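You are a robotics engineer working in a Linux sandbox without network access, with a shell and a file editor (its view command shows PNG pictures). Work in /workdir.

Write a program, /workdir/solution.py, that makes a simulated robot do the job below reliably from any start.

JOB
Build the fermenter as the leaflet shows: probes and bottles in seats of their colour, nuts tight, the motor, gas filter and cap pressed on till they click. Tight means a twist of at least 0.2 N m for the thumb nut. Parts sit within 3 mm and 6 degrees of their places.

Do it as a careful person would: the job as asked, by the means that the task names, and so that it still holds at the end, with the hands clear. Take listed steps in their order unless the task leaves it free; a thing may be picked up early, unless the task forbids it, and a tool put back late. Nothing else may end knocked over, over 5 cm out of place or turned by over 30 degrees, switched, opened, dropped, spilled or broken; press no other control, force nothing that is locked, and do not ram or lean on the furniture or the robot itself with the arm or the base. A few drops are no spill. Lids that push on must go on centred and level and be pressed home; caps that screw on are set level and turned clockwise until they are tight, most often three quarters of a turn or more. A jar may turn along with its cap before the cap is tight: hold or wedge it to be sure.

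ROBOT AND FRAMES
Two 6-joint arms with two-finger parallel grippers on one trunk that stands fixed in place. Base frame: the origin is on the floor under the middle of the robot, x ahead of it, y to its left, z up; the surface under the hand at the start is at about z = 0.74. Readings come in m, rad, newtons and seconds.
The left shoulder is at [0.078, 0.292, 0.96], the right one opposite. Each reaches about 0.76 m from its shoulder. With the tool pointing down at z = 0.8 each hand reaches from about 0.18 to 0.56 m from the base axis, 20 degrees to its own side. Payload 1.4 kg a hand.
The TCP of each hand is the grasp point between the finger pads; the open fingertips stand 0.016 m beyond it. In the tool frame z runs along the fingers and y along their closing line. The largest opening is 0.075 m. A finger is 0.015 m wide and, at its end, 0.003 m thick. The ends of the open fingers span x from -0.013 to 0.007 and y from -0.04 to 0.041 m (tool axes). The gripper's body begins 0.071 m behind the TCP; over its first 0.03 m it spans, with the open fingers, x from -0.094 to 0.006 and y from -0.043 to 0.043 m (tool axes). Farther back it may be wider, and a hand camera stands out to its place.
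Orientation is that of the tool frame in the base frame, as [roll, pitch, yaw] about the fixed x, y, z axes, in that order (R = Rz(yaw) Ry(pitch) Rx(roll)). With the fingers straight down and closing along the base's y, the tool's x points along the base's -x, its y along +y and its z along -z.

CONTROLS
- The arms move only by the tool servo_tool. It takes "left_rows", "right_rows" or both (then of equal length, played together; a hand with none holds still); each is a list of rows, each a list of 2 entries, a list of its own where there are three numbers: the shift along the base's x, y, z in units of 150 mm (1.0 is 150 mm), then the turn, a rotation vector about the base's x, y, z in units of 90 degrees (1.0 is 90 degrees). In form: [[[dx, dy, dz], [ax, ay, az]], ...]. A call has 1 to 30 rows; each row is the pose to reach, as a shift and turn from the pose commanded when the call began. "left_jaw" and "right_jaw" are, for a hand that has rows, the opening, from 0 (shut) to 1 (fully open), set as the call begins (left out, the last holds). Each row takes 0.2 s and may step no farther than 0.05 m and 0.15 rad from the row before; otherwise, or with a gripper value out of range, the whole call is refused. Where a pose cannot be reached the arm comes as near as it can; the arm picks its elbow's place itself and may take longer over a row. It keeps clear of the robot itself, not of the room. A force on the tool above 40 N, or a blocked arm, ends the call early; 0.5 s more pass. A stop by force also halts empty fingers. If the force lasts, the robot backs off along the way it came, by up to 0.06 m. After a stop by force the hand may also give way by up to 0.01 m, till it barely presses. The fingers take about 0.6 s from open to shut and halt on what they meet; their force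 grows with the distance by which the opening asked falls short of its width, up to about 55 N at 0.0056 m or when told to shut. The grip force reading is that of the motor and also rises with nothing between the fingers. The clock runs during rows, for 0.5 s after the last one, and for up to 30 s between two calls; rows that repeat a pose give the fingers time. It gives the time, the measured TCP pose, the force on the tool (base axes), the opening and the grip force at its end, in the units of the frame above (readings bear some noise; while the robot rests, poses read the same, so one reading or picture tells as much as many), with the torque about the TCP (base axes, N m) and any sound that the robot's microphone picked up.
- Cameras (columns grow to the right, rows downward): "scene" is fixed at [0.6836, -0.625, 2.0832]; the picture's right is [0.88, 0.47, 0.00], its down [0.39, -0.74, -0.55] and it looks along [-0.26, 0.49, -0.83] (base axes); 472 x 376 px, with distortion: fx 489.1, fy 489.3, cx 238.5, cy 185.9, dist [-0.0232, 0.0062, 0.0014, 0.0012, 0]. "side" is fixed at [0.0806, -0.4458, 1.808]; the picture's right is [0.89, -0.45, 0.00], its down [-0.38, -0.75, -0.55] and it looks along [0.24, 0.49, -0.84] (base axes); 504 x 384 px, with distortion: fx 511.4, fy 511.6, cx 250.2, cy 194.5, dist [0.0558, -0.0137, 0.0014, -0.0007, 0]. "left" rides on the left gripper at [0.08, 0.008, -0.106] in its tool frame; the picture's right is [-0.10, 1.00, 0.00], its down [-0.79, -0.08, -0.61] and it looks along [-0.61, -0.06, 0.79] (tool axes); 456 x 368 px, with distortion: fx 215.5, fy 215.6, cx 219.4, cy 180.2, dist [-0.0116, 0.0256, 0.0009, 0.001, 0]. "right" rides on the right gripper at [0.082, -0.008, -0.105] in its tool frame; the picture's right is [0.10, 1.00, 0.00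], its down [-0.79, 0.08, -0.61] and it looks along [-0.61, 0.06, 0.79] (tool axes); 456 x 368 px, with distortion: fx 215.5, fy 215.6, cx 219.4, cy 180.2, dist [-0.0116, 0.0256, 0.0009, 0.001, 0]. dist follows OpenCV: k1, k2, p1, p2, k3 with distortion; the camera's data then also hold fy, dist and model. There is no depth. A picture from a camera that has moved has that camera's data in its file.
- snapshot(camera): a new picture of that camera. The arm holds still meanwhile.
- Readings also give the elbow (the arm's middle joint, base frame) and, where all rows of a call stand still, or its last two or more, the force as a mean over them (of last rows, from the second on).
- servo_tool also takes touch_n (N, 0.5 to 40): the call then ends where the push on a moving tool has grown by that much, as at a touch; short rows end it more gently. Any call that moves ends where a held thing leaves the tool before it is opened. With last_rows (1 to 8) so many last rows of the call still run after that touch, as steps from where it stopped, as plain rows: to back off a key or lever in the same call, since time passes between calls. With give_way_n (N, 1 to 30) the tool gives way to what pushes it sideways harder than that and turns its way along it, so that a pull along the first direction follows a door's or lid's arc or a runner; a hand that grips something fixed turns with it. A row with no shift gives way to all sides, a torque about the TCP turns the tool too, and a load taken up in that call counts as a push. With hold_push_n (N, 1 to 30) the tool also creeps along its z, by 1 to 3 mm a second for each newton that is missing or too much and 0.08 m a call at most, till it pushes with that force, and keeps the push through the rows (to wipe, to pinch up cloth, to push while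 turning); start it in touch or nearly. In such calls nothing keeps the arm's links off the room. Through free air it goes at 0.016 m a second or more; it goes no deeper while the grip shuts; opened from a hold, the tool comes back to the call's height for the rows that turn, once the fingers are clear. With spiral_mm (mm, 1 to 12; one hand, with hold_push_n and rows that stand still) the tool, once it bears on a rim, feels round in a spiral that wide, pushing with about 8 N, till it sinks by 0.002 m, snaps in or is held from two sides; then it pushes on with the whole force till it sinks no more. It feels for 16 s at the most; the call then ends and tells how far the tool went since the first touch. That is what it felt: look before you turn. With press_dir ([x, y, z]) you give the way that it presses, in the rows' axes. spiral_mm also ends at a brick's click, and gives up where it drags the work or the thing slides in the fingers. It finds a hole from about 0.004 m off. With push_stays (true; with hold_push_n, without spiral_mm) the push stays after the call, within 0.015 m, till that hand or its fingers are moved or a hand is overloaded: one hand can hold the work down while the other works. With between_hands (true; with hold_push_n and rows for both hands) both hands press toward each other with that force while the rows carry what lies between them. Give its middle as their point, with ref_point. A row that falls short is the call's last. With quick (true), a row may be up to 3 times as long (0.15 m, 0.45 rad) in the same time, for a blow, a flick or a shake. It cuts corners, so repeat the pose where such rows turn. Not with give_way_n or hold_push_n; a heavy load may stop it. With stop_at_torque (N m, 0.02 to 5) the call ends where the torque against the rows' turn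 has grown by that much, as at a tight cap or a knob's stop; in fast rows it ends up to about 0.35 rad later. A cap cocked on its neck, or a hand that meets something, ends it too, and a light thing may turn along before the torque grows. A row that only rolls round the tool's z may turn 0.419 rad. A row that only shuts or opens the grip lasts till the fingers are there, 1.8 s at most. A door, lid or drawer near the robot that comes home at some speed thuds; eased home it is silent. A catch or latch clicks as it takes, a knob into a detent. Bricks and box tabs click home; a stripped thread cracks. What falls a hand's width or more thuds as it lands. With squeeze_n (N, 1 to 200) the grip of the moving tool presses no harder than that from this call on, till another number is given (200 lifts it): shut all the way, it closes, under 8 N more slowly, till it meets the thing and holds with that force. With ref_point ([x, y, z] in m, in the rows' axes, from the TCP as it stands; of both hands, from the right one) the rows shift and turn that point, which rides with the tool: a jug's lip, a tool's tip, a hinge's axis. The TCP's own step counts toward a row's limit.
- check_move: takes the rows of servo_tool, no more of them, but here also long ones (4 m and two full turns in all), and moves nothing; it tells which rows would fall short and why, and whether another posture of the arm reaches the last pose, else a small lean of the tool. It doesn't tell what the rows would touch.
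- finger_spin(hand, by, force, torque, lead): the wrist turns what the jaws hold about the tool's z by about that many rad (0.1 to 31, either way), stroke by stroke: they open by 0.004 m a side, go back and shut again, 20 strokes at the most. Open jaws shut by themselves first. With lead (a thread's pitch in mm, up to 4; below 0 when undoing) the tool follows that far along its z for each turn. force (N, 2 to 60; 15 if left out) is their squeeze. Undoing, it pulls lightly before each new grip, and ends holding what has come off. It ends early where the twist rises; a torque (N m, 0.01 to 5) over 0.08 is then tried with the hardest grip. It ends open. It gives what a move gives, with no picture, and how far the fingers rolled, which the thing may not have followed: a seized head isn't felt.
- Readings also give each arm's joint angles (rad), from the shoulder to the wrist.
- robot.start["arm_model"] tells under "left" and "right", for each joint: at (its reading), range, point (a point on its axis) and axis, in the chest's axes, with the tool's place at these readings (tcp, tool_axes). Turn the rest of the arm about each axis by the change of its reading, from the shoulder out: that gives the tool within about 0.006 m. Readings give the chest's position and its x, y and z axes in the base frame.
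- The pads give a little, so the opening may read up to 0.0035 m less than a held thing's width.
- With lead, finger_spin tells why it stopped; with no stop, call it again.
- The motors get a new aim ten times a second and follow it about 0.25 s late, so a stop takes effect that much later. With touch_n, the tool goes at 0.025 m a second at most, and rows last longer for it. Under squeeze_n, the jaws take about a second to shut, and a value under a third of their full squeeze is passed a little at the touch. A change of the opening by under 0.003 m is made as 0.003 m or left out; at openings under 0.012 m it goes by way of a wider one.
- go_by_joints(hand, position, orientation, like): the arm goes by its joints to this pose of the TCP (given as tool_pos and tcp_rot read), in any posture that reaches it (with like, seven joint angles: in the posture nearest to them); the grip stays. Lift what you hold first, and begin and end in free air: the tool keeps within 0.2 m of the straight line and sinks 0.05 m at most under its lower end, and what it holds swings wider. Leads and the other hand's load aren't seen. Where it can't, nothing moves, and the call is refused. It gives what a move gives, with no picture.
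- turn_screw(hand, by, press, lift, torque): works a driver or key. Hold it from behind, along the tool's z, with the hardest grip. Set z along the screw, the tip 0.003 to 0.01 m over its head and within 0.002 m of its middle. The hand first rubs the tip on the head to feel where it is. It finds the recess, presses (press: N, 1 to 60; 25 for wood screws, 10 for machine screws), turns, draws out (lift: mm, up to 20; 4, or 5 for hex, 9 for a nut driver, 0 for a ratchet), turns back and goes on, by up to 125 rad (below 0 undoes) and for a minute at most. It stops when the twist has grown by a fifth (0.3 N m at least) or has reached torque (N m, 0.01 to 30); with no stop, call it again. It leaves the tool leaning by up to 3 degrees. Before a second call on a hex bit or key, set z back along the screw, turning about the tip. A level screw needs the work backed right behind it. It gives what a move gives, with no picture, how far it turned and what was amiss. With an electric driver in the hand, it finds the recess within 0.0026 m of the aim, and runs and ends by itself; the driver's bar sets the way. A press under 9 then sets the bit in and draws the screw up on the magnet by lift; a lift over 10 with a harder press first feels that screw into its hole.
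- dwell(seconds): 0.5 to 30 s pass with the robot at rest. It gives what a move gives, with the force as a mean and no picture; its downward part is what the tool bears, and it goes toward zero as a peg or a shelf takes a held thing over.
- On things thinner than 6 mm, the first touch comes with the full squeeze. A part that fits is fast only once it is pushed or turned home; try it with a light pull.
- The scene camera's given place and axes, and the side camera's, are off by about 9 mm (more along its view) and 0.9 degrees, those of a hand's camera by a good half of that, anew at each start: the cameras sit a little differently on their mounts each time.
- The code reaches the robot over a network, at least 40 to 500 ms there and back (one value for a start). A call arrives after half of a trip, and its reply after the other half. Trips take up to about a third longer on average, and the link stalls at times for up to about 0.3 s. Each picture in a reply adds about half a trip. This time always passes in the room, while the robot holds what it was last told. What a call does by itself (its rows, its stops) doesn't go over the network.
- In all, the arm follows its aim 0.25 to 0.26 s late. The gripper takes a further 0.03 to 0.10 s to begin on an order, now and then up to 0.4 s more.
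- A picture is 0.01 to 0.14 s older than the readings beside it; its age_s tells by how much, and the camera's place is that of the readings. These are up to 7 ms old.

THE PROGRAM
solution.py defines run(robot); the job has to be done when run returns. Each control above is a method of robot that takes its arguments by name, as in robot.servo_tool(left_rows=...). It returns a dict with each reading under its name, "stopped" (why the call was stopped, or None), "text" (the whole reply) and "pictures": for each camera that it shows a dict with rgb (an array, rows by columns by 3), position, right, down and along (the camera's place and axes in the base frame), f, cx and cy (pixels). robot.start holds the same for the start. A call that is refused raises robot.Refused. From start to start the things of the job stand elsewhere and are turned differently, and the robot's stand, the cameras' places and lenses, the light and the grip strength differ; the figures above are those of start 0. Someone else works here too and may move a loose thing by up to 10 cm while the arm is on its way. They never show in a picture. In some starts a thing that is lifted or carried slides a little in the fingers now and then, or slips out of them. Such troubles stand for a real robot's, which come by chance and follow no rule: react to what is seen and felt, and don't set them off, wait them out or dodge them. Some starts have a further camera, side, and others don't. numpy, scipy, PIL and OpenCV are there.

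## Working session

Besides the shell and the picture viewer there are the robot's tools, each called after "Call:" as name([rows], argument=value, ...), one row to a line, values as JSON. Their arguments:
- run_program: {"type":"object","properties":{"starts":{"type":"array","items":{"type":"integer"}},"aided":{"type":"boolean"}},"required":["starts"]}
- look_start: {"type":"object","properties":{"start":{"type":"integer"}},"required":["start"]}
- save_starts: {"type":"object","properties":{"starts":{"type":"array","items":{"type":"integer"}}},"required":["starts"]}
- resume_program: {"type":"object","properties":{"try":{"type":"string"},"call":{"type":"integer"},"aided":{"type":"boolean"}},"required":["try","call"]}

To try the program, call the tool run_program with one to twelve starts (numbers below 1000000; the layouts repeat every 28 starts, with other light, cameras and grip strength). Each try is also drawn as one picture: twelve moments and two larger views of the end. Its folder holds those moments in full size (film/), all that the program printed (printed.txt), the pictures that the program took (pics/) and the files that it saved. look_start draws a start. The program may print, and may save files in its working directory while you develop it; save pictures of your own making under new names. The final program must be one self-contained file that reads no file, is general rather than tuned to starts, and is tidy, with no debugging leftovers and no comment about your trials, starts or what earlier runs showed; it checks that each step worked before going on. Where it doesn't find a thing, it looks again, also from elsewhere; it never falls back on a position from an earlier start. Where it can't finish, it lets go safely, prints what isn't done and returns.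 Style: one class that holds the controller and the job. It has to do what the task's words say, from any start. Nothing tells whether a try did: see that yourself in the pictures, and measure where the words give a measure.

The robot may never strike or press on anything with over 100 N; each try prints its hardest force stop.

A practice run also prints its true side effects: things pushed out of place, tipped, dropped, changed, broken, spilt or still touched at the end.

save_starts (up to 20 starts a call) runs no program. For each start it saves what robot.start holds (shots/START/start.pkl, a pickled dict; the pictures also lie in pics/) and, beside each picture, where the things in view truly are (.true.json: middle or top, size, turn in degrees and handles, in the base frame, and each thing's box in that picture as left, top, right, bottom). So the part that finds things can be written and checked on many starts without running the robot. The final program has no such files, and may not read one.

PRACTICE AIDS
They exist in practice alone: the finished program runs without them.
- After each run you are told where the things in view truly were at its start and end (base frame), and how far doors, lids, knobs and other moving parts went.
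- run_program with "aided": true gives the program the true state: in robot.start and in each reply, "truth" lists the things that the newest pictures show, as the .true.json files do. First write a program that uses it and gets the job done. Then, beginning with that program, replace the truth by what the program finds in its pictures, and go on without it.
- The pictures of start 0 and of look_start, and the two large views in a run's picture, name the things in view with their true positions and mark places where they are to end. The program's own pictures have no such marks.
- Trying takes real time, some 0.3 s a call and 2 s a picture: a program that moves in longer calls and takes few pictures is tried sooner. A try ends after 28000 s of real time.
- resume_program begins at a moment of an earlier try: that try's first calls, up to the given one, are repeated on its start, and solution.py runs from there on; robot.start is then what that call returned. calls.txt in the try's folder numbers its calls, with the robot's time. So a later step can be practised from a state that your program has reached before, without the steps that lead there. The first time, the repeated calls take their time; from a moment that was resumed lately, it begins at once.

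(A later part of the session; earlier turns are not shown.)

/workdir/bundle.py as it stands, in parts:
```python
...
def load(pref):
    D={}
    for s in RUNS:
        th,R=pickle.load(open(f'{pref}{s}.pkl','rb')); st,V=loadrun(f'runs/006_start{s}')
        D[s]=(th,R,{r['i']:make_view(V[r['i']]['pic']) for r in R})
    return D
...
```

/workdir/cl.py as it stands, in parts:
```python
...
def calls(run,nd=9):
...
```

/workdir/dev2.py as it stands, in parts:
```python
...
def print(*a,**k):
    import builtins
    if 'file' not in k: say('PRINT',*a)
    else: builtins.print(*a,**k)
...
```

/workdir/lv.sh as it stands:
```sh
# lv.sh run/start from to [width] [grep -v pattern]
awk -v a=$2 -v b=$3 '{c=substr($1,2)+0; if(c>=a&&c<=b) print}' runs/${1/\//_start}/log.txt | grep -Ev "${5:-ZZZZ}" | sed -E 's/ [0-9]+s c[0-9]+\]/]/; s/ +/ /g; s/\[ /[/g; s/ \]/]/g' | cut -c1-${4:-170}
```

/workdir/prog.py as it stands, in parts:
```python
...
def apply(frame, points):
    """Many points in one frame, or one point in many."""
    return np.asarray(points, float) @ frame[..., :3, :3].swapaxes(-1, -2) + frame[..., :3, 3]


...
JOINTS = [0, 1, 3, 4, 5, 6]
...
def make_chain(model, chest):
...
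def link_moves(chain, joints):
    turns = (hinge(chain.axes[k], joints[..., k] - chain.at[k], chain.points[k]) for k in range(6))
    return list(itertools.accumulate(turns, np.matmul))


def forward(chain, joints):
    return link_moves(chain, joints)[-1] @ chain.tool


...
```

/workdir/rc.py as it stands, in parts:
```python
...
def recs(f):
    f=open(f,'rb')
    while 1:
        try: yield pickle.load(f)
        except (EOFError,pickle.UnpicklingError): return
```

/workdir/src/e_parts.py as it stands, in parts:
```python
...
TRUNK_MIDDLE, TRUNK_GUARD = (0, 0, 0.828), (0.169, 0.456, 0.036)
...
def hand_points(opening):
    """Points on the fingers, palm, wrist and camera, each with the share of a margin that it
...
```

```bash
cd /workdir; cat cfg.py; cat ed.py; cat mk.sh; wc -l dev.py dev2.py; tail -30 runs/022_start21/log.txt | cut -c1-220
```

```text
STOP=19; TMAX=2500
def after(s):
    global TIGHT_TWIST,SLIPPING_TWIST
    if D.start in (17,21):
        TIGHT_TWIST=SLIPPING_TWIST=2.5; s.screw(s.parts[5],.4,.18,200)
def before(s):
    if D.start not in (33,38): return
    names=['cap','nut','filter','motor']*3+(['vial','yellow probe','cage','stirrer','acid bottle','condenser']*2 if D.start==33 else ['blue probe','alkali bottle','black tube','vessel','green tube']*2)
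    for n in names:
        t=s.named(n); say('==== DROP',n)
        if D.t>1700: break
        try:
            if not t.known: s.search(t)
            R=s.reliefs(t); k=s.takings_from_rest(t,R); require(np.isfinite(k.costs.min()),'no grasp'); a,h=np.unravel_index(k.costs.argmin(),k.costs.shape); arm=s.arms[a]
            m=Record(arm=arm,hold=k.holds[h],turn=k.turns[a,h],opening=k.opening); say('take',att(frame_of(t)@m.turn@m.hold),k.costs.min()); s.take(t,m)
            P=np.c_[s.random.uniform((.3,-.6 if a else .2),(.42,-.2 if a else .6),(300,2)),np.full(300,.74)]
            occ=np.argwhere(R[...,0]>.745)[::7]*CELL+MAP_CORNER; p=P[length(P[:,None,:2]-occ).min(1).argmax()]
            tilt=np.arccos(-frame_of(arm.tool)[2,2]); T=pointing(0,min(tilt+s.random.uniform(.6,1.1),1.1))
            low=min(apply(T@t.local,t.shape.points)[:,2].min()-.03,apply(T,hand_points(.05)[0])[:,2].min()-.02)
            s.travel(arm,pose(p-UP*low)@T); s.set_jaws(arm,.06); s.lose(t); arm.held=None; s.withdraw(arm); s.search(t)
        except s.troubles as e:
            say('PRINT',n,e)
            try: s.recover(s.parts[2])
            except s.troubles as e: say('PRINT rec',e)
    return True
import re,glob
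def find(key):
    r=[p for p in sorted(glob.glob('/workdir/src/*.py')) if key in open(p).read()]
    assert len(r)==1,(key,r); return r[0]
def rep(a,b,n=1):
    p=find(a); s=open(p).read(); assert s.count(a)==n,(a,s.count(a)); open(p,'w').write(s.replace(a,b))
def span(name,ind):
    key=f'\n{ind}def {name}('; p=find(key); s=open(p).read(); a=s.index(key)+1
    m=re.search(r'\n\n+'+(' {0,4}' if ind else '')+r'\S',s[a:]); b=a+m.start()+1 if m else len(s)
    return p,s,a,b
def put(code,after=None):
    """replace (or insert after) functions"""
    code=code.strip('\n'); ind='    ' if code.startswith(' ') else ''
    for part in re.split(r'\n\n+(?='+ind+'def )',code):
        name=re.match(r'\s*def (\w+)',part).group(1)
        try: p,s,a,b=span(name,ind); s=s[:a]+part+'\n'+s[b:]
        except AssertionError: p,s,a,b=span(after,ind); s=s[:b]+('\n' if ind else '\n\n')+part+'\n'+s[b:]
        open(p,'w').write(s); after=name
def cut(name,ind='    '):
    p,s,a,b=span(name,ind); open(p,'w').write(s[:a].rstrip('\n')+'\n'+s[b:])
cd /workdir; cat src/*.py > prog.py
if [ "$1" = dev ]; then (echo 'import os; os.environ["OPENBLAS_NUM_THREADS"]="1"'; cat prog.py dev.py dev2.py cfg.py) > solution.py; else cp prog.py solution.py; fi
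python -c "import solution"
  70 dev.py
  81 dev2.py
 151 total
[1047 p190 1933s c110] look r base:0.72/159/0.7 rack:0.72/56/0.3 cage:0.03/12/0.0 ring:0.96/5/0.3 head:0.81/55/0.6 nut:0.58/61/0.1 yellow:0.66/7/0.6 alkali:0.81/33/0.1 vial:0.80/33/0.5
[1047 p190 1933s c110]  LET GO vial True in berth [ 0.3 -0.3 -1.3] axis [-0.4  1. ] TRUE [ -65.8 -113.3   47. ] z [15. 79.] tilt 0 yaw 22.0 est [ -65.5 -113.1   45. ]
[1047 p190 1933s c110] ==== ALL DONE
[1047 p190 1933s c110] screw 5 (0.4, 0.18, 200)
[1049 p190 1939s c110]  cross r [ 220. -560. 1040.] tilt 17 hd -57 err [1.3 0.1 0.8]
[1050 p190 1945s c110]  cross l [400.9 131.8 922.5] tilt 30 hd 35 err [-3.8 -0.4 -2.7]
[1051 p191 1945s c111] look l base:0.56/81/0.5 cage:0.20/7/0.2 ring:0.89/10/0.0 head:0.77/112/0.3 nut:0.63/35/1.5 stirre:0.58/11/0.7 yellow:0.61/42/0.0 green :0.64/15/0.5 black :0.57/24/2.6 blue p:0.63/62/0.4 motor:0.64/
[1052 p191 1947s c111]  slide err [-0.3 -1.7  1.6] op 39.0 F [-0.7 -1.   0.7] M [-0.02, 0.0, 0.0]
[1053 p191 1949s c111]  turned 0 [-0.3 -0.8  1.6] q6 1.007 [ -4.4 -14.3  12.1 -19.6 -18.8 -36. ] op 26.5 F [ 0.5 -1.9  2.1] M [0.01, 0.08, 0.3] 52.8
[1054 p191 1951s c111]  turned None [ 1.  -0.4  1.7] q6 0.824 [ -4.4 -19.   20.1 -25.9 -24.7 -53.7] op 26.2 F [ 1.  -1.4  1.4] M [-0.02, 0.06, 0.45] 53.0
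[1055 p191 1952s c111]  turned None [ 1.1 -0.3  1.7] q6 0.646 [ -4.5 -17.6  18.  -23.3 -29.9 -67. ] op 26.2 F [ 1.1 -2.4  1.6] M [0.1, 0.05, 0.66] 52.8
[1056 p191 1953s c111]  turned None [ 1.2 -0.1  1.4] q6 0.471 [ -3.6 -16.2  14.8 -18.3 -33.1 -77.9] op 26.5 F [ 1.8 -3.7  2.3] M [0.25, 0.09, 0.75] 53.2
[1057 p191 1955s c111]  turned None [ 2.2 -0.4  1.7] q6 0.297 [ -4.1 -14.8  12.1  -8.1 -38.1 -83.9] op 26.7 F [ 1.6 -3.3  1.1] M [0.14, 0.12, 0.83] 52.7
[1058 p191 1956s c111]  turned None [ 3.8 -1.7  1.7] q6 0.098 [ -2.5 -18.4  14.3   1.  -27.2 -64. ] op 26.7 F [ 1.9 -2.1 -0.3] M [0.03, 0.04, 0.58] 53.1
[1059 p191 1958s c111]  turned None [ 1.8 -1.1  1.4] q6 -0.101 [ -2.   17.  -16.3  17.3 -18.1 -43.2] op 26.2 F [-3.3 -0.7 -0.3] M [-0.02, -0.03, 0.38] 53.4
[1060 p191 1959s c111]  turned None [ 1.3 -0.3  1.5] q6 -0.236 [ -3.8  17.6 -15.1  16.8 -35.5 -90.1] op 26.5 F [-4.2 -1.1 -0.1] M [0.17, -0.03, 0.9] 53.0
[1061 p191 1961s c111]  turned None [ 2.5 -2.7  1.5] q6 -0.447 [ -7.   14.1 -12.3  24.2 -25.8 -65.2] op 26.7 F [-2.7 -1.2  0.6] M [0.09, 0.02, 0.49] 53.1
[1062 p191 1962s c111]  turned None [ 1.6 -2.1  2.2] q6 -0.664 [ -3.2  19.7 -16.9  23.6 -12.1 -41.5] op 26.2 F [-1.9 -0.9  0.1] M [-0.01, 0.09, 0.32] 53.3
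[1063 p191 1964s c111]  turned None [ 1.2 -1.   2.4] q6 -0.820 [ -3.8  18.2 -11.1  19.9 -23.4 -86.4] op 26.7 F [-3.5 -1.5 -0.7] M [0.3, -0.02, 0.88] 53.2
[1064 p191 1965s c111]  turned None [ 1.1 -3.2  2.3] q6 -1.051 [ -3.1  19.6 -15.9  27.8  -3.8 -62.3] op 26.7 F [-4.  -1.7  0.8] M [0.01, -0.01, 0.59] 52.9
[1065 p191 1967s c111]  turned None [ 0.1 -4.4  2.7] q6 -1.281 [ -5.   19.2 -12.9  19.8   4.7 -42.5] op 26.2 F [-3.  -1.2 -0.1] M [0.07, 0.05, 0.38] 52.7
[1066 p191 1968s c111]  turned None [-2.  -5.5  2.5] q6 -1.444 [ -6.6  24.5 -21.7  30.6  11.9 -81.1] op 26.5 F [-5.3 -0.9 -0.1] M [-0.01, -0.43, 0.92] 52.8
[1067 p191 1969s c111]  jaws (0.039,) op 38.5 F [ 0.9  0.  -0.3] M [-0.01, 0.02, 0.0] 0.0
[1068 p191 1971s c111]  slide err [-1.1  0.2 -1.2] op 38.5 F [ 0.   0.5 -0.2] M [-0.01, -0.02, 0.0]
[1069 p192 1971s c112] look l base:0.65/164/0.5 rack:0.84/20/0.3 cage:0.12/24/0.3 ring:0.90/17/0.7 head:0.66/114/0.3 nut:0.63/33/1.4 nut:0.58/37/0.7 stirre:0.41/4/0.5 green :0.53/35/0.6 blue p:0.36/29/0.2 conden:0.69/28/
[1069 p192 1971s c112] SCREWED False [-0.3 -0.1 -7.7] TRUE [-26.7  72.7 143. ] z [134. 153.] tilt 0 yaw 96.0 est [-26.3  73.1 143.1] | head TRUE [ 13.2  -0.3 139. ] z [124. 154.] tilt 0 yaw -90.0 est [ -0.4   0.  138.7]
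[1070 p192 1974s c112]  jaws (0.0435,) op 43.5 F [0.4 0.1 0. ] M [-0.01, -0.01, -0.03] 0.1
[1074 p192 1985s c112]  cross l [ 220.  560. 1040.] tilt 17 hd 57 err [ 0.6  0.1 -0. ]
[1074 p192 1985s c112] PRINT The fermenter is built.
[1074 p192 1985s c112] END mem 290
```

```bash
cd /workdir && cat dev.py dev2.py | cut -c1-220; cat lw.sh cr.py
```

```text
# ================= development wrapper
import pickle, time, traceback, sys, os
np.set_printoptions(precision=1, suppress=True, linewidth=200)
cv2.setNumThreads(1)
TRUE={'vessel':'culture vessel','cage':'baffle cage','ring':'sealing ring','head':'fermenter head','nut':'thumb nut','stirrer':'stirrer','green tube':'green gas tube','black tube':'black sampling tube','blue probe':'blue
D=Record(calls=0,pics=0,t=0,fits=[],log=None,last=None,reply=None,depth=0)
def say(*a):
    print(f'[{D.calls} p{D.pics} {D.t:.0f}s c{time.process_time():.0f}]'+' '*D.depth,*a,file=D.log,flush=True)
class Spy:
    def __init__(s,r): s.r=r; s.start=r.start; s.Refused=r.Refused
    def __getattr__(s,n):
        def f(**k):
            D.calls+=1
            try: o=getattr(s.r,n)(**k)
            except s.Refused as e: say('REFUSED',n,e); raise
            D.t=o.get('time_s',D.t)
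            if D.t>TMAX: say('TIME OUT'); raise SystemExit
            if n=='snapshot': D.pics+=1; D.last=o
            else:
                D.reply=o
                odd=[(x,o[x]) for x in o if not x.startswith(('left_','right_','chest','left joints allow','right joints allow')) and x not in('text','time_s','pictures','truth','stops so far') and o[x] is not None]
                if odd: say('REPLY',str(odd)[:300])
                pickle.dump((D.calls,n,k,{x:v for x,v in o.items() if x not in('pictures','text')}),D.cf); D.cf.flush()
            return o
        return f
def patch(name):
    def deco(g):
        old=getattr(Builder,name,None)
        if old: setattr(Builder,name,lambda s,*a,**k:g(old,s,*a,**k))
    return deco
@patch('observe')
def _(old,s,arm,view,thing,*a,**k):
    f0=frame_of(thing); c0=view.camera; sp=s.spread_in_view(arm,thing,f0)[1]
    fit=old(s,arm,view,thing,*a,**k); D.fits.append(dict(name=thing.name,i=s.things.index(thing),f0=f0,c0=c0,spread=sp,play=thing.play,fit=fit)); return fit
@patch('look')
def _(old,s,arm,*a,**k):
    D.fits=[]
    try: return old(s,arm,*a,**k)
    finally:
        p=dict(D.last['pictures'][arm.name]); p['rgb']=cv2.imencode('.png',np.asarray(p['rgb'],np.uint8))[1]
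        pickle.dump(dict(n=D.pics,call=D.calls,arm=arm.name,pic=p,camera=frame_of(arm.camera),tool=frame_of(arm.tool),opening=arm.opening,joints=arm.joints,held=arm.held and s.things.index(arm.held),things=[(t.name,frame
        say('look',arm.name[0],' '.join(f"{f['name'][:6]}:{f['fit'].support:.2f}/{f['fit'].evidence:.0f}/{getattr(f['fit'],'shift',0):.1f}" for f in D.fits if f['fit'].evidence))
@patch('weigh')
def _(old,s,thing,*a):
    r=old(s,thing,*a); D.w.append(f'{r[0]:.2f}@{r[1][0,3]*1e3:.0f},{r[1][1,3]*1e3:.0f}'); return r
@patch('locate')
def _(old,s,thing,*a,**k):
    D.w=[]; r=old(s,thing,*a,**k); c=apply(frame_of(thing),(0,0,thing.shape.height/2))
    e=[c-np.array(t['centre']) for t in D.truth if t['name']==TRUE.get(thing.name)]
    say('locate',thing.name,r,*D.w,'err',min(e,key=length)*1e3 if e and r else ''); return r
def dump(s,name):
    d=dict(s.__dict__); d.pop('robot'); d['views']=[]; pickle.dump((d,D.calls,D.pics),open(name,'wb'))
#DEV2
def run(robot):
    D.log=open('log.txt','w'); D.lf=open('looks.pkl','wb'); D.cf=open('calls.pkl','wb')
    st=int(os.getcwd().split('start')[-1].split('_')[0]); D.start=st; sys.path.append('/workdir'); from lay import truth; D.truth=truth(st%28)
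    D.B=np.array([t for t in D.truth if 'yellow' in t['name']][0]['centre'])+(-.10025,.24835,-.09)
    try:
        if robot.start.get('time_s',1)>0.5:
            s=Builder.__new__(Builder); d,D.calls,D.pics=pickle.load(open(open('/workdir/resume.txt').read().strip(),'rb')); s.__dict__.update(d); s.robot=Spy(robot)
            for t,p in zip(s.parts,LEAFLET): t.part=p
            for t in s.things: t.shape=SHAPES[t.name]
            resumed(s)
        else:
            s=Builder(Spy(robot)); s.build()
    except SystemExit: pass
    except Exception: say('EXC',traceback.format_exc())
    import resource; say('END mem',resource.getrusage(0).ru_maxrss//1000)
def tr(s,thing):
    T=[t for t in (D.last.get('truth') or []) if t['name']==TRUE.get(thing.name)]
    if not T: return ''
    c=apply(frame_of(thing),(0,0,thing.shape.height/2)); t=min(T,key=lambda t:length(c-t['centre']))
    return f"TRUE {(np.array(t['handles'][0] if thing.name=='head' and 0 else t['centre'])-D.B)*1e3} z {np.array(t['foot_top_z'])*1e3-740} tilt {t['tilt']} yaw {t['yaw']} est {apply(inverse(frame_of(s.base)),c)*1e3}"
def att(T): z=T[:3,2]; return f'{T[:3,3]*1e3} tilt {np.arccos(-z[2])/DEG:.0f} hd {np.arctan2(-T[0,1],T[1,1])/DEG:.0f}'
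def six(T): return f'{T[:3,3]*1e3}{rotation_vector(T)*1e3}'
def arm_state(a): return f'op {a.opening*1e3:.1f} F {np.array(a.force)} M {a.moment}'
@patch('prepare')
def _(old,s,*a):
    r=old(s,*a)
    for a in s.arms: say(a.name,'off',a.offsets*1e3,'stand',(apply(a.stand.local,a.chain.points[0])-a.chain.points[0])*1e3,rotation_vector(a.stand.local)*1e3,'flange',six(a.flange.local),'drag',a.drag.ravel())
    say('base',six(frame_of(s.base)),'rack',s.rack.local[:3,3]*1e3,'leaflet',six(s.leaflet.local)); return r
@patch('assemble')
def _(old,s):
    dump(s,'stateA.pkl'); say('==== ASSEMBLE')
    if STOP==0: raise SystemExit
    if before(s): return
    old(s); say('==== ALL DONE'); after(s)
@patch('persist')
def _(old,s,thing,action,*a):
    if action.__name__!='fit': return old(s,thing,action,*a)
    if thing.done: return
    i=s.parts.index(thing); dump(s,f'state{i}.pkl'); say('==== STEP',i,thing.name)
    if i>=STOP: raise SystemExit
    return old(s,thing,action,*a)
@patch('carry')
def _(old,s,thing,m,*a):
    say('plan',thing.name,m.arm.name,f'cost {m.cost:.1f}','held' if m.arm.held else att(frame_of(thing)@m.turn@m.hold),m.opening,'home' if m.berth.home else frame_of(m.berth)[:3,3]*1e3); return old(s,thing,m,*a)
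@patch('turn')
def _(old,s,arm,tools,opening=None,**k):
    r=old(s,arm,tools,opening,**k)
    if not opening: say(' turned',opening,apply(frame_of(arm.tool)-tools[-1],PINCH)*1e3,f'q6 {arm.joints[5]:.3f}',(arm.aim-arm.joints)*1e3,arm_state(arm),D.reply[arm.name+'_finger_force'])
    return r
@patch('screw')
def _(old,s,nut,*a):
    say('screw',s.parts.index(nut),a); r=old(s,nut,*a); say('SCREWED',r,s.place_in(s.home_berth(nut),nut)*1e3,tr(s,nut),'| head',tr(s,s.parts[3])); return r
@patch('recover')
def _(old,s,thing,*a):
    r=old(s,thing,*a); say('RECOVERED',thing.known,tr(s,thing)); return r
def print(*a,**k):
    import builtins
    if 'file' not in k: say('PRINT',*a)
    else: builtins.print(*a,**k)
@patch('slide')
def _(old,s,arm,goal,*a,**k):
    r=old(s,arm,goal,*a,**k); say(' slide err',(frame_of(arm.tool)-goal)[:3,3]*1e3,arm_state(arm)); return r
@patch('cross')
def _(old,s,arm,goal,*a,**k):
    r=old(s,arm,goal,*a,**k); say(' cross',arm.name[0],att(goal),'err',(frame_of(arm.tool)-goal)[:3,3]*1e3); return r
@patch('steer')
def _(old,s,arm,miss,*a,**k):
    m=miss(frame_of(arm.tool)); c=D.calls; r=old(s,arm,miss,*a,**k); say(' steer',m*1e3,'->',miss(frame_of(arm.tool))*1e3,D.calls-c); return r
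@patch('set_jaws')
def _(old,s,arm,*a,**k):
    r=old(s,arm,*a,**k); say(' jaws',a[:1],arm_state(arm),D.reply[arm.name+'_finger_force']); return r
@patch('bring')
def _(old,s,arm,berth,*a): D.berth=berth; return old(s,arm,berth,*a)
def inb(s,t): P=inverse(frame_of(D.berth))@frame_of(t); return f'in berth {P[:3,3]*1e3} axis {P[:2,2]*1e3}'
@patch('dip')
def _(old,s,arm,*a):
    q=arm.joints; r=old(s,arm,*a); say(' dip',*((inb(s,arm.held),'gates',np.array([e for _,e in D.berth.gates])*1e3) if arm.held else ()),f'want {a[1]*1e3:.1f}','dq',(arm.joints-q)*1e3,arm_state(arm)); return r
@patch('press')
def _(old,s,arm,*a):
    r=old(s,arm,*a); say(' press',a,s.clicked,inb(s,arm.held) if arm.held else '',arm_state(arm)); return r
@patch('check_hold')
def _(old,s,arm,*a):
    t=arm.held; l=t.local; r=old(s,arm,*a); say(' hold moved',six(pose(-PINCH)@t.local@inverse(l)@pose(PINCH)),tr(s,t)); return r
@patch('let_go')
def _(old,s,arm,*a):
    t=arm.held; r=old(s,arm,*a); say(' LET GO',t.name,t.seen,inb(s,t),tr(s,t)); return r
def resumed(s): s.assemble()
@patch('plan_fishing')
def _(old,s,nut):
    f=old(s,nut); say('FISH',f and (f.probe.name,f.move.arm.name,round(f.move.cost),round(f.cost),(frame_of(f.end)-frame_of(nut))[:2,3]*1e3)); return f
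@patch('search')
def _(old,s,t):
    say('SEARCH',t.name); r=old(s,t); say('FOUND',t.name,'axis',frame_of(t)[:3,2]*100,tr(s,t)); return r
@patch('inspect')
def _(old,s,t,*a):
    r=old(s,t,*a); say('INSPECTED',t.name,t.seen,t.missed); return r
# lw.sh run/start from to name [skip]
./lv.sh $1 $2 $3 900 "${5:-steer}" | python -c "
import sys,re
for l in sys.stdin:
    l=l.rstrip()
    if '] look' in l: l=l[:l.index('look')+6]+' '+' '.join(re.findall(r'(?:$4)[^:]*:(\S+)',l))
    print(re.sub(r' ?M \[.*?\]| dq \[.*?\]| gates \[.*?\]| z \[.*?\]| yaw \S+| axis \[.*?\](?= want)| op \S+(?= F.*\]$)','',l)[:150])"
"""cr.py 'run:n,n@ref#idx' cols [both]: crops round a thing (pose from look ref)"""
from ov import *
W=170
def crop(l,idx,F,raw):
    l=dict(l); v=mkview(l); G=l['things'][1][1]@F; l['things']=list(l['things']); name=l['things'][idx][0]; l['things'][idx]=name,G,True; sh=SHAPES[name]
    c=apply(inverse(v.camera)@G,sh.centre); x,y=v.size-1-project(v,c); w=3*sh.reach*215/c[2]
    try: return draw(l,W/w,raw,(x,y,w,w))[:W,:W]
    except Exception: return np.zeros((W,W,3),np.uint8)
if __name__=='__main__':
    ims=[]
    for a in sys.argv[1].split():
        r,ns=a.split(':'); ns,ref=ns.split('@'); ref,idx=map(int,ref.split('#')); L=looks('runs/'+r.replace('/','_start')); R=L[min(n for n in L if n>=ref)]['things']
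        ims+=[crop(L[n],idx,inverse(R[1][1])@R[idx][1],raw) for n in eval(f'[{ns}]') if n in L for raw in ([True,False] if 'both' in sys.argv else [True])]
    cv2.imwrite('v/a.png',grid(ims,int(sys.argv[2])))
```

```bash
cd /workdir && ls runs | sed 's/_start/ /' | awk '{a[$1]=a[$1]" "$2} END{for(k in a) print k":"a[k]}' | sort | tail -12; cat sl.py; python sl.py 015 016 017 018 019 020 021 022 2>&1 | cut -c1-170 | tail -40; cat ov.py rc.py off.py | cut -c1-200
```

```text
011: 27
012: 27
013: 11 15 18 27 7 8
014: 27 3
015: 27 3
016: 27
017: 27
018: 10 14 5
019: 0 1 11 12 13 15 16 3 4 6 8 9
020: 15 16 17 18 2 21 27 33 38 7 8 9
021: 2
022: 15 16 17 18 2 21 27 33 38 7 8 9
from rc import *
import re
TRUE={'vessel':'culture vessel','cage':'baffle cage','ring':'sealing ring','head':'fermenter head','nut':'thumb nut','stirrer':'stirrer','green tube':'green gas tube','black tube':'black sampling tube','blue probe':'blue acidity probe','yellow probe':'yellow temperature probe','motor':'stirrer motor','condenser':'red condenser','filter':'gas filter','acid bottle':'acid bottle','alkali bottle':'alkali bottle','vial':'inoculum vial'}
for d in sorted(sum((glob.glob(f"runs/{r}_*") for r in sys.argv[1:]),[]))*(__name__=="__main__"):
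    try: C=list(recs(d+'/calls.pkl')); L=list(recs(d+'/looks.pkl'))
    except Exception: continue
    for i,(n,f,k,o) in enumerate(C):
        if 'left the tool' in str(o.get('stopped')):
            a='left' if 'left_rows' in k else 'right'; j=max(j for j in range(i+1) if C[j][2].get(a+'_jaw')==0)
            name=[l for l in open(d+'/log.txt') if (' plan ' in l or 'DROP' in l) and int(l[1:].split()[0])<n][-1]; name=next(x for x in list(TRUE)+['cap'] if x in name or x=='cap')
            P=np.array(o[a+'_tool_pos']); P0=np.array(C[j][3][a+'_tool_pos']); after=''
            for l in L:
                T=[t for t in l['truth'] or [] if t['name']==TRUE.get(name)]
                if l['call']>n and T:
                    t=min(T,key=lambda t:length(P-t['centre'])); after=f"-> d {((t['centre']-P)[:2]*1e3).round()} z {t['centre'][2]*1e3-740:.0f} tilt {t['tilt']}"; break
            print(d[5:].replace('_start','/'),n,name,f"calls+{i-j} t+{o['time_s']-C[j][3]['time_s']:.1f} lift {(P-P0)[2]*1e3:.0f} op {C[j][3][a+'_opening']*1e3:.1f} F {C[j][3][a+'_finger_force']} tilt {np.degrees(np.arccos(-Rotation.from_euler('xyz',o[a+'_tcp_rot']).as_matrix()[2,2])):.0f}",after)
015/3 61 cap calls+2 t+4.7 lift 188 op 5.6 F 32.4 tilt 13 
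019/11 879 alkali bottle calls+2 t+8.1 lift 46 op 34.3 F 33.5 tilt 44 -> d [ 7. 47.] z 35 tilt 100
019/12 54 vessel calls+1 t+1.6 lift 53 op 5.5 F 32.4 tilt 13 -> d [ 30. -32.] z 52 tilt 0
019/16 86 cage calls+1 t+2.3 lift 35 op 4.2 F 36.1 tilt 3 -> d [43.  6.] z 44 tilt 0
019/3 780 acid bottle calls+2 t+6.9 lift 282 op 34.8 F 32.8 tilt 41 -> d [ 78. 103.] z 18 tilt 90
019/4 91 ring calls+1 t+1.7 lift 29 op 9.0 F 36.1 tilt 2 -> d [-22. -44.] z 8 tilt 0
019/9 204 nut calls+1 t+1.8 lift 30 op 26.7 F 34.1 tilt 31 -> d [-34. -29.] z 9 tilt 180
022/17 186 nut calls+2 t+5.6 lift 203 op 27.1 F 33.5 tilt 38 -> d [ -29. -125.] z 9 tilt 180
022/18 140 head calls+1 t+1.7 lift 28 op 37.5 F 39.7 tilt 5 -> d [-10.  -5.] z 15 tilt 0
022/2 68 vessel calls+5 t+16.3 lift 48 op 5.8 F 50.8 tilt 19 -> d [39. 26.] z 67 tilt 0
022/21 84 cage calls+2 t+4.3 lift 183 op 4.5 F 52.6 tilt 30 -> d [116.  -8.] z 44 tilt 180
022/21 257 nut calls+2 t+4.1 lift 168 op 26.5 F 36.6 tilt 27 -> d [158. -25.] z 9 tilt 180
022/7 377 cage calls+278 t+383.8 lift 117 op 6.1 F 32.7 tilt 54 -> d [-71. -78.] z 53 tilt 13
022/9 50 vessel calls+1 t+2.1 lift 36 op 4.1 F 35.3 tilt 12 -> d [-2. 46.] z 52 tilt 0
"""ov.py run 'idx list' cols scale [crop cx,cy,w,h in flipped px] [raw]"""
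import sys,pickle,glob
from prog import *
from tools import up,grid,label
def looks(d):
    d=glob.glob(f'runs/{d}*')[0] if not d.startswith('runs') else d
    f=open(d+'/looks.pkl','rb'); L={}
    while 1:
        try: l=pickle.load(f)
        except Exception: return L
        L[l['n']]=l
def mkview(l):
    p=dict(l['pic']); p['rgb']=cv2.imdecode(p['rgb'],1); v=make_view(p); v.camera=l['camera']; v.tool=inverse(l['camera'])@l['tool']; v.hand=finger_shape(l['opening']),palm_shape(l['opening']); return
def draw(l,s,raw=False,crop=None):
    v=mkview(l); im=np.ascontiguousarray(up((v.rgb[...,::-1]*300).clip(0,255).astype(np.uint8),s))
    sc=[(SHAPES[n],f) for n,f,k in l['things'] if k]+[(h,l['tool']) for h in v.hand]
    if not raw:
        for i,(sh,f) in enumerate(sc):
            e=visible_edges(v,sh,f,sc[:i]+sc[i+1:])
            for x,y in (e.pixels+.5)*s-.5: cv2.circle(im,(round(x),round(y)),1 if s>2.5 else 0,(0,255,0) if i<len(sc)-2 else (255,0,255),-1)
    im=im[::-1,::-1]
    if crop: x,y,w,h=crop; im=im[int(max(0,y-h/2)*s):int((y+h/2)*s),int(max(0,x-w/2)*s):int((x+w/2)*s)]
    return label(im,l['n'])
if __name__=='__main__':
    L=looks(sys.argv[1]); s=float(sys.argv[4]); crop=[eval(a) for a in sys.argv[5:] if ',' in a]
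    cv2.imwrite('v/a.png',grid([draw(L[i],s,'raw' in sys.argv,crop and crop[0]) for i in eval(sys.argv[2]) if i in L],int(sys.argv[3])))
import pickle,glob,numpy as np,sys
import prog
from prog import *
sys.modules['solution']=prog
np.set_printoptions(precision=2,suppress=True,linewidth=200)
def recs(f):
    f=open(f,'rb')
    while 1:
        try: yield pickle.load(f)
        except (EOFError,pickle.UnpicklingError): return
from ov import *
from lay import truth
import time
np.set_printoptions(precision=1,suppress=True,linewidth=200)
def builder(run,upto,lo=0):
    L=looks(run); st=int(run.split('start')[-1])%28
    b=Builder(Record(Refused=KeyError,start=pickle.load(open(f'shots/{st}/start.pkl','rb'))))
    last=L[max(L)]; b.base.local=last['things'][1][1]; b.base.known=True; b.trunk.local=last['things'][0][1].copy(); b.trunk.local[2,3]=TABLE_Z
    for n,l in L.items():
        if lo<n<=upto and l['things'][1][2]:
            v=mkview(l); v.camera=b.base.local@inverse(l['things'][1][1])@v.camera; v.n=n; b.keep(v)
    return b,L
def show(b,L,v,s,**k):
    l=dict(L[v.n]); l['tool']=v.camera@v.tool; l['camera']=v.camera; l['things']=[(t.name,frame_of(t),t.known) for t in b.things]; return draw(l,s,**k)
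```

```bash
cd /workdir && grep -n "DROP filter" -A14 runs/022_start33/log.txt runs/022_start38/log.txt | grep -v "look\|locate" | cut -c1-190 | head -50; ls runs/022_start38; grep -n "reshape" -B6 runs/022_start7/log.txt | cut -c1-200 | head -12
```

```text
runs/022_start33/log.txt:129:[92 p31 234s c41] ==== DROP filter
runs/022_start33/log.txt-130-[92 p31 234s c41] take [524.2 -74.3 765. ] tilt 0 hd -90 1.0684815148233813
runs/022_start33/log.txt-131-[94 p31 243s c42]  cross r [524.2 -74.3 815. ] tilt 0 hd -90 err [-1.  -1.9 -5. ]
runs/022_start33/log.txt-133-[96 p32 246s c42]  slide err [ 2.7 -0.7  1.1] op 43.9 F [-0.1  0.  -0.5] M [-0.01, 0.0, 0.0]
runs/022_start33/log.txt-134-[97 p32 247s c42]  steer [ 2.7 -0.7] -> [ 1.  -0.1] 1
runs/022_start33/log.txt-135-[98 p32 250s c42]  jaws (0,) op 24.6 F [-0.5  0.   0.5] M [0.03, 0.0, -0.03] 35.7
runs/022_start33/log.txt-136-[99 p32 251s c42]  slide err [1.5 0.6 3.9] op 24.6 F [0.4 1.  0.6] M [0.02, -0.01, -0.02]
runs/022_start33/log.txt-138-[100 p33 251s c42]  hold moved [ 0.3 -0.  -1.1][  2.8 -17.3   0. ] 
runs/022_start33/log.txt-139-[103 p33 260s c42]  cross r [ 415.3 -562.8  792.9] tilt 40 hd -0 err [-2.3  2.2 -4.6]
runs/022_start33/log.txt-140-[104 p33 261s c42]  jaws (0.06,) op 59.6 F [-0.7 -0.4 -0.2] M [0.05, 0.03, 0.01] 0.1
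runs/022_start33/log.txt-141-[105 p33 263s c42]  jaws (0.0646,) op 64.7 F [-0.4  0.6 -0.2] M [0.01, 0.01, 0.03] 0.0
runs/022_start33/log.txt-142-[106 p33 265s c42] SEARCH filter
runs/022_start33/log.txt-143-[107 p33 269s c43]  cross r [ 438.5 -400.7  999.5] tilt 24 hd -63 err [ 0.2 -0.8  0. ]
--
runs/022_start33/log.txt:245:[184 p55 441s c67] ==== DROP filter
runs/022_start33/log.txt-246-[184 p55 441s c67] take [ 371.8 -514.3  757.4] tilt 3 hd -83 5.33132667158708
runs/022_start33/log.txt-247-[186 p55 451s c67]  cross r [ 371.8 -514.3  806. ] tilt 3 hd -83 err [-0.9  2.4 -2. ]
runs/022_start33/log.txt-249-[188 p56 454s c67]  slide err [ 2.  -1.1  0.7] op 43.5 F [ 1.4 -0.5  0. ] M [0.04, 0.0, 0.04]
runs/022_start33/log.txt-250-[189 p56 455s c67]  steer [ 2.1 -1.1] -> [ 0.7 -0.7] 1
runs/022_start33/log.txt-251-[190 p56 457s c67]  jaws (0,) op 24.6 F [ 0.3 -0.4  0.6] M [-0.01, -0.02, -0.01] 36.7
runs/022_start33/log.txt-252-[191 p56 459s c67]  slide err [-0.8  0.4 -0.8] op 24.6 F [ 0.3 -1.   0.8] M [0.0, 0.06, -0.02]
runs/022_start33/log.txt-254-[192 p57 459s c68]  hold moved [-0.  -0.  -0.5][-0.7  3.7  2.2] 
runs/022_start33/log.txt-255-[194 p57 465s c68]  cross r [ 395.  -487.8  791.3] tilt 42 hd -0 err [-3.8 -0.3 -2.5]
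runs/022_start33/log.txt-256-[195 p57 466s c68]  jaws (0.06,) op 59.6 F [0.7 0.2 0.2] M [-0.01, 0.04, -0.04] 0.1
runs/022_start33/log.txt-257-[196 p57 468s c68]  jaws (0.0646,) op 64.7 F [-0.4 -0.6 -0.3] M [0.01, 0.01, 0.0] 0.1
runs/022_start33/log.txt-258-[197 p57 470s c68] SEARCH filter
runs/022_start33/log.txt-259-[198 p57 473s c68]  cross r [ 288.  -514.9 1008.8] tilt 17 hd 32 err [0.8 0.6 0.8]
--
runs/022_start33/log.txt:356:[274 p79 652s c87] ==== DROP filter
runs/022_start33/log.txt-357-[274 p79 652s c87] take [ 399.9 -484.6  757.5] tilt 0 hd 11 5.3303396794121625
runs/022_start33/log.txt-358-[276 p79 658s c87]  cross r [ 399.9 -484.6  806.2] tilt 0 hd 11 err [ 0.8  0.9 -1.5]
runs/022_start33/log.txt-360-[278 p80 661s c87]  slide err [ 1.4 -0.2  0.2] op 44.1 F [ 0.9 -0.6 -0.2] M [-0.01, -0.01, -0.02]
runs/022_start33/log.txt-361-[279 p80 662s c87]  steer [ 1.5 -0.2] -> [ 0.9 -0.2] 1
runs/022_start33/log.txt-362-[280 p80 664s c87]  jaws (0,) op 24.8 F [0.3 0.8 0. ] M [-0.04, -0.02, 0.0] 35.7
runs/022_start33/log.txt-363-[281 p80 666s c87]  slide err [ 2.2 -1.   3. ] op 24.8 F [ 1.3 -0.7 -0.7] M [-0.03, -0.02, -0.02]
runs/022_start33/log.txt-365-[282 p81 666s c87]  hold moved [0.2 0.  0.3][-0.5  1.1  1.1] 
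runs/022_start33/log.txt-366-[283 p81 670s c88]  cross r [ 418.8 -493.3  791.7] tilt 47 hd -0 err [-2.6  1.6 -3.8]
runs/022_start33/log.txt-367-[284 p81 671s c88]  jaws (0.06,) op 59.6 F [ 0.4  0.5 -0.1] M [0.02, 0.01, -0.01] 0.1
runs/022_start33/log.txt-368-[285 p81 672s c88]  jaws (0.0646,) op 64.7 F [-0.4  0.7 -0.5] M [0.0, 0.0, -0.02] 0.1
runs/022_start33/log.txt-369-[286 p81 674s c88] SEARCH filter
runs/022_start33/log.txt-370-[287 p81 680s c89]  cross r [ 317.2 -462.1 1019.5] tilt 7 hd -114 err [ 0.1 -1.  -0.5]
--
runs/022_start38/log.txt:111:[76 p25 225s c31] ==== DROP filter
runs/022_start38/log.txt-112-[76 p25 225s c31] take [ 575.7 -130.3  763.9] tilt 20 hd -30 1.7261116916477734
runs/022_start38/log.txt-113-[78 p25 237s c31]  cross r [ 575.7 -130.3  813.9] tilt 20 hd -30 err [-0.6  0.4  1.4]
runs/022_start38/log.txt-115-[82 p27 243s c31]  slide err [0.6 0.6 1. ] op 43.9 F [-2.  -0.4 -0.1] M [0.03, -0.03, 0.0]
runs/022_start38/log.txt-116-[82 p27 243s c31]  steer [0.7 0.6] -> [0.7 0.6] 0
runs/022_start38/log.txt-117-[83 p27 245s c31]  jaws (0,) op 24.7 F [-0.4 -1.   0. ] M [-0.02, 0.01, 0.01] 36.2
runs/022_start38/log.txt-118-[84 p27 247s c31]  slide err [4.8 1.8 4.9] op 24.7 F [2.5 0.4 0.6] M [0.04, -0.01, -0.02]
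runs/022_start38/log.txt-120-[85 p28 247s c31]  hold moved [ 1.4 -0.1 -0.6][ 11.3 -17.8  -4.2] 
calls.pkl
calls.txt
film
film.png
log.txt
looks.pkl
pics
printed.txt
solution.py
stateA.pkl
469-[587 p140 1166s c181] look l base:0.53/323/0.2 rack:0.88/79/0.1 vessel:0.66/98/0.3 stirre:0.55/39/0.2 yellow:0.98/8/0.0
470-[587 p140 1166s c182] locate cage False 0.24@434,210 0.06@258,48 0.05@267,90 0.08@270,27 0.07@219,51 0.07@294,138 0.04@171,146 0.05@333,91 0.04@154,110 0.08@321,81 0.06@150,78 err 
471-[588 p140 1172s c183]  cross l [267.1 219.9 992.4] tilt 33 hd -16 err [-1.6  0.5  0.8]
472-[589 p141 1172s c183] look l base:0.62/393/0.9 rack:0.75/93/0.2 vessel:0.83/91/0.2 stirre:0.62/43/0.1 filter:0.00/40/0.0
473-[589 p141 1172s c184] locate cage True 0.23@434,210 0.06@258,48 0.06@267,90 0.03@252,231 0.07@270,27 0.04@264,252 0.25@136,229 0.14@635,-31 0.47@137,289 0.39@137,262 0.20@139,203 err [-472.8 -362.
474-[589 p141 1172s c184] FOUND cage axis [99.8 -1.3 -6.4] TRUE [ -84.8 -126.3   53. ] z [ -2. 109.] tilt 13 yaw 52.0 est [-253.3   77.1   49.7]
475:[589 p141 1172s c184] PRINT cage: cannot reshape array of size 0 into shape (0,newaxis)
--
480-[593 p142 1182s c185]  cross l [312.1 146.6 986.5] tilt 8 hd 61 err [1.9 1.5 1. ]
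481-[594 p143 1182s c185] look l base:0.63/384/0.8 rack:0.80/71/0.3 vessel:0.71/90/0.1 nut:0.79/23/0.2 stirre:0.55/74/0.2 filter:0.00/50/0.0
482-[596 p143 1189s c186]  cross l [ 315.2  439.5 1006.5] tilt 9 hd -44 err [-0.8 -1.   0.7]
483-[597 p144 1189s c186] look l base:0.54/197/0.3 vessel:0.76/31/0.1 ring:0.63/163/0.5
```

```bash
cd /workdir && grep -n "DROP filter" -A13 runs/022_start38/log.txt | grep -v "locate" | sed -n 16,50p | cut -c1-170
```

```text
221:[165 p50 458s c51] ==== DROP filter
222-[165 p50 458s c51] take [ 282.9 -402.   758.5] tilt 25 hd 30 4.973089262558251
223-[166 p50 467s c51]  cross r [ 282.9 -402.   807.1] tilt 25 hd 30 err [0.9 0.6 0.1]
224-[167 p51 467s c51] look r base:0.31/4/0.1 nut:0.61/25/0.4 stirre:0.16/49/0.9 filter:0.64/53/0.2 vial:0.75/42/0.4
225-[168 p51 471s c51] REPLY [('the right forearm leant on something, up to 25 N', '')]
226-[168 p51 471s c51]  slide err [ 4.7  0.6 19.2] op 43.7 F [-3.1  1.8  5.4] M [0.06, 0.09, -0.01]
227-[169 p51 473s c51] REPLY [('the right forearm leant on something, up to 25 N', '')]
228-[169 p51 473s c52]  dip want 19.2 dq [ 1.2  4.1 -7.8 23.1  0.6  1.7] op 43.7 F [-3.6  0.7  5.8] M [-0.01, 0.09, 0.03]
229-[169 p51 473s c52] PRINT filter the fingers met something
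230-[170 p51 475s c52] REPLY [('the right forearm leant on something, up to 25 N', '')]
231-[170 p51 475s c52]  jaws (0.0487,) op 48.7 F [0. 1. 1.] M [0.02, 0.02, 0.01] 0.0
232-[171 p51 478s c52] REPLY [('the right forearm leant on something, up to 5 N', '')]
233-[172 p52 478s c52] look r base:0.69/50/0.5 nut:0.68/13/0.4 stirre:0.17/59/0.2 motor:0.05/5/0.3 cap:0.61/10/3.5 filter:0.65/44/0.3 vial:0.77/31/0.5
234-[172 p52 478s c52] RECOVERED False TRUE [-115.7  247.7    8. ] z [ 0. 16.] tilt 0 yaw -93.0 est [-116.2  248.1    8. ]
--
322:[244 p71 677s c71] ==== DROP filter
323-[244 p71 677s c71] take [ 285.3 -400.9  762.1] tilt 31 hd 29 5.189364980933719
324-[245 p71 684s c71]  cross r [ 285.3 -400.9  807.3] tilt 31 hd 29 err [-2.7  1.9  3.7]
325-[246 p72 684s c71] look r nut:0.55/7/1.8 nut:0.60/24/0.4 stirre:0.18/46/0.9 filter:0.70/51/0.3 vial:0.74/45/0.3
326-[247 p72 687s c71] REPLY [('stopped', 'stopped in row 4 (right hand): the arm was blocked (forearm on something outside); the commanded pose is now the measured one')
327-[247 p72 687s c71] PRINT filter stopped in row 4 (right hand): the arm was blocked (forearm on something outside); the commanded pose is now the measured one
328-[248 p72 688s c71] REPLY [('the right forearm leant on something, up to 6 N', '')]
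329-[249 p72 690s c71]  jaws (0.0489,) op 49.0 F [-0.1 -0.5  0.7] M [0.0, -0.01, 0.01] 0.2
330-[251 p73 692s c72] look r base:0.68/63/0.9 nut:0.55/24/0.4 nut:0.36/12/0.2 stirre:0.23/60/1.0 motor:0.22/5/0.8 cap:0.89/23/0.8 filter:0.67/40/0.2 vial:0.71/29/0.2
331-[251 p73 692s c72] RECOVERED False TRUE [-115.7  247.7    8. ] z [ 0. 16.] tilt 0 yaw -93.0 est [-116.2  248.1    8. ]
332-[251 p73 692s c72] ==== DROP motor
333-[251 p73 692s c72] take [ 399.7 -585.8  762.1] tilt 0 hd -15 5.000028535865152
334-[252 p73 699s c72]  cross r [ 399.7 -585.8  837.1] tilt 0 hd -15 err [-0.7 -1.3 -1.3]
335-[253 p74 699s c72] look r rack:0.70/34/1.5 stirre:0.16/69/0.8 motor:0.24/70/0.9 alkali:0.91/11/0.4
```

```bash
cd /workdir && cat > t1.py <<'E'
from rc import *
C={c[0]:c for c in recs('runs/022_start38/calls.pkl')}
st=pickle.load(open('shots/38/start.pkl','rb')); ch=make_chain(st['arm_model']['right'],st['chest position'])
print(ch.points*1e3,ch.low,ch.high)
for n in (166,168,169,247):
    o=C[n][3]; q=np.array(o['right_joint angles'])[JOINTS]; M=link_moves(ch,q)
    print(n,q,[ (apply(M[k],ch.points[k])*1e3).round() for k in range(2,6)])
    P=apply(forward(ch,q),hand_points(.044)[0]); r=(abs(P-TRUNK_MIDDLE)-TRUNK_GUARD).max(1); print(r.min()*1e3,P[r.argmin()]*1e3,hand_points(.044)[0][r.argmin()]*1e3)
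d=pickle.load(open('runs/022_start38/stateA.pkl','rb'))[0]; print(d['trunk'].local[:3,3]*1e3,d['arms'][1].offsets*1e3)
E
python t1.py; grep -h "leant\|blocked" runs/0{19,22}_*/log.txt | sed 's/^[^]]*]//; s/[0-9]\+//g' | cut -c1-120| sort | uniq -c
```

```text
[[  59.9 -299.9  919.3]
 [  79.2 -305.2  960.2]
 [  94.7 -309.4 1223.7]
 [ 335.7 -375.4 1258.3]
 [ 373.7 -385.8 1184.2]
 [ 335.4 -375.7 1149. ]] [-2.57 -1.53  0.55 -1.53  0.04 -2.05] [3.01 2.05 3.04 1.53 3.1  2.05]
166 [-0.19  0.56  2.02  0.88  1.85 -0.58] [array([ 217., -330., 1184.]), array([ 396., -364., 1009.]), array([ 410., -367.,  926.]), array([ 360., -368.,  906.])]
67.75670489921818 [ 231.52 -405.6   931.76] [  88.   20. -101.]
168 [-0.2   0.63  2.04  0.77  1.84 -0.59] [array([ 232., -334., 1173.]), array([ 395., -366.,  983.]), array([ 411., -369.,  900.]), array([ 362., -369.,  879.])]
51.16602833201336 [ 220.17 -413.32  906.48] [ 103.   20. -101.]
169 [-0.19  0.64  2.03  0.79  1.84 -0.59] [array([ 233., -334., 1173.]), array([ 396., -366.,  983.]), array([ 411., -369.,  900.]), array([ 362., -369.,  880.])]
51.34039263575854 [ 220.34 -413.01  909.56] [ 103.   20. -101.]
247 [-0.17  0.66  1.94  0.98  1.88 -0.53] [array([ 238., -331., 1169.]), array([ 415., -361.,  992.]), array([ 420., -362.,  908.]), array([ 369., -364.,  894.])]
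73.87270779521707 [ 242.87 -399.59  932.72] [  88.   20. -101.]
      1  PRINT filter stopped in row  (right hand): the arm was blocked (forearm on something outside); the commanded pose is no
     16  PRINT motor: the right arm was stopped: stopped in row  (right hand): the arm was blocked; the commanded pose is now th
      1  REPLY [('stopped', 'stopped in row  (right hand): the arm was blocked (forearm on something outside); the commanded pos
     16  REPLY [('stopped', 'stopped in row  (right hand): the arm was blocked; the commanded pose is now the measured one'), ('
      5  REPLY [('the right forearm leant on something, up to  N', '')]Traceback (most recent call last):
  File "/workdir/t1.py", line 9, in <module>
    d=pickle.load(open('runs/022_start38/stateA.pkl','rb'))[0]; print(d['trunk'].local[:3,3]*1e3,d['arms'][1].offsets*1e3)
      ~~~~~~~~~~~^^^^^^^^^^^^^^^^^^^^^^^^^^^^^^^^^^^^^^^^^^
AttributeError: Can't get attribute 'Refused' on <module '__main__' from '/workdir/t1.py'>
```

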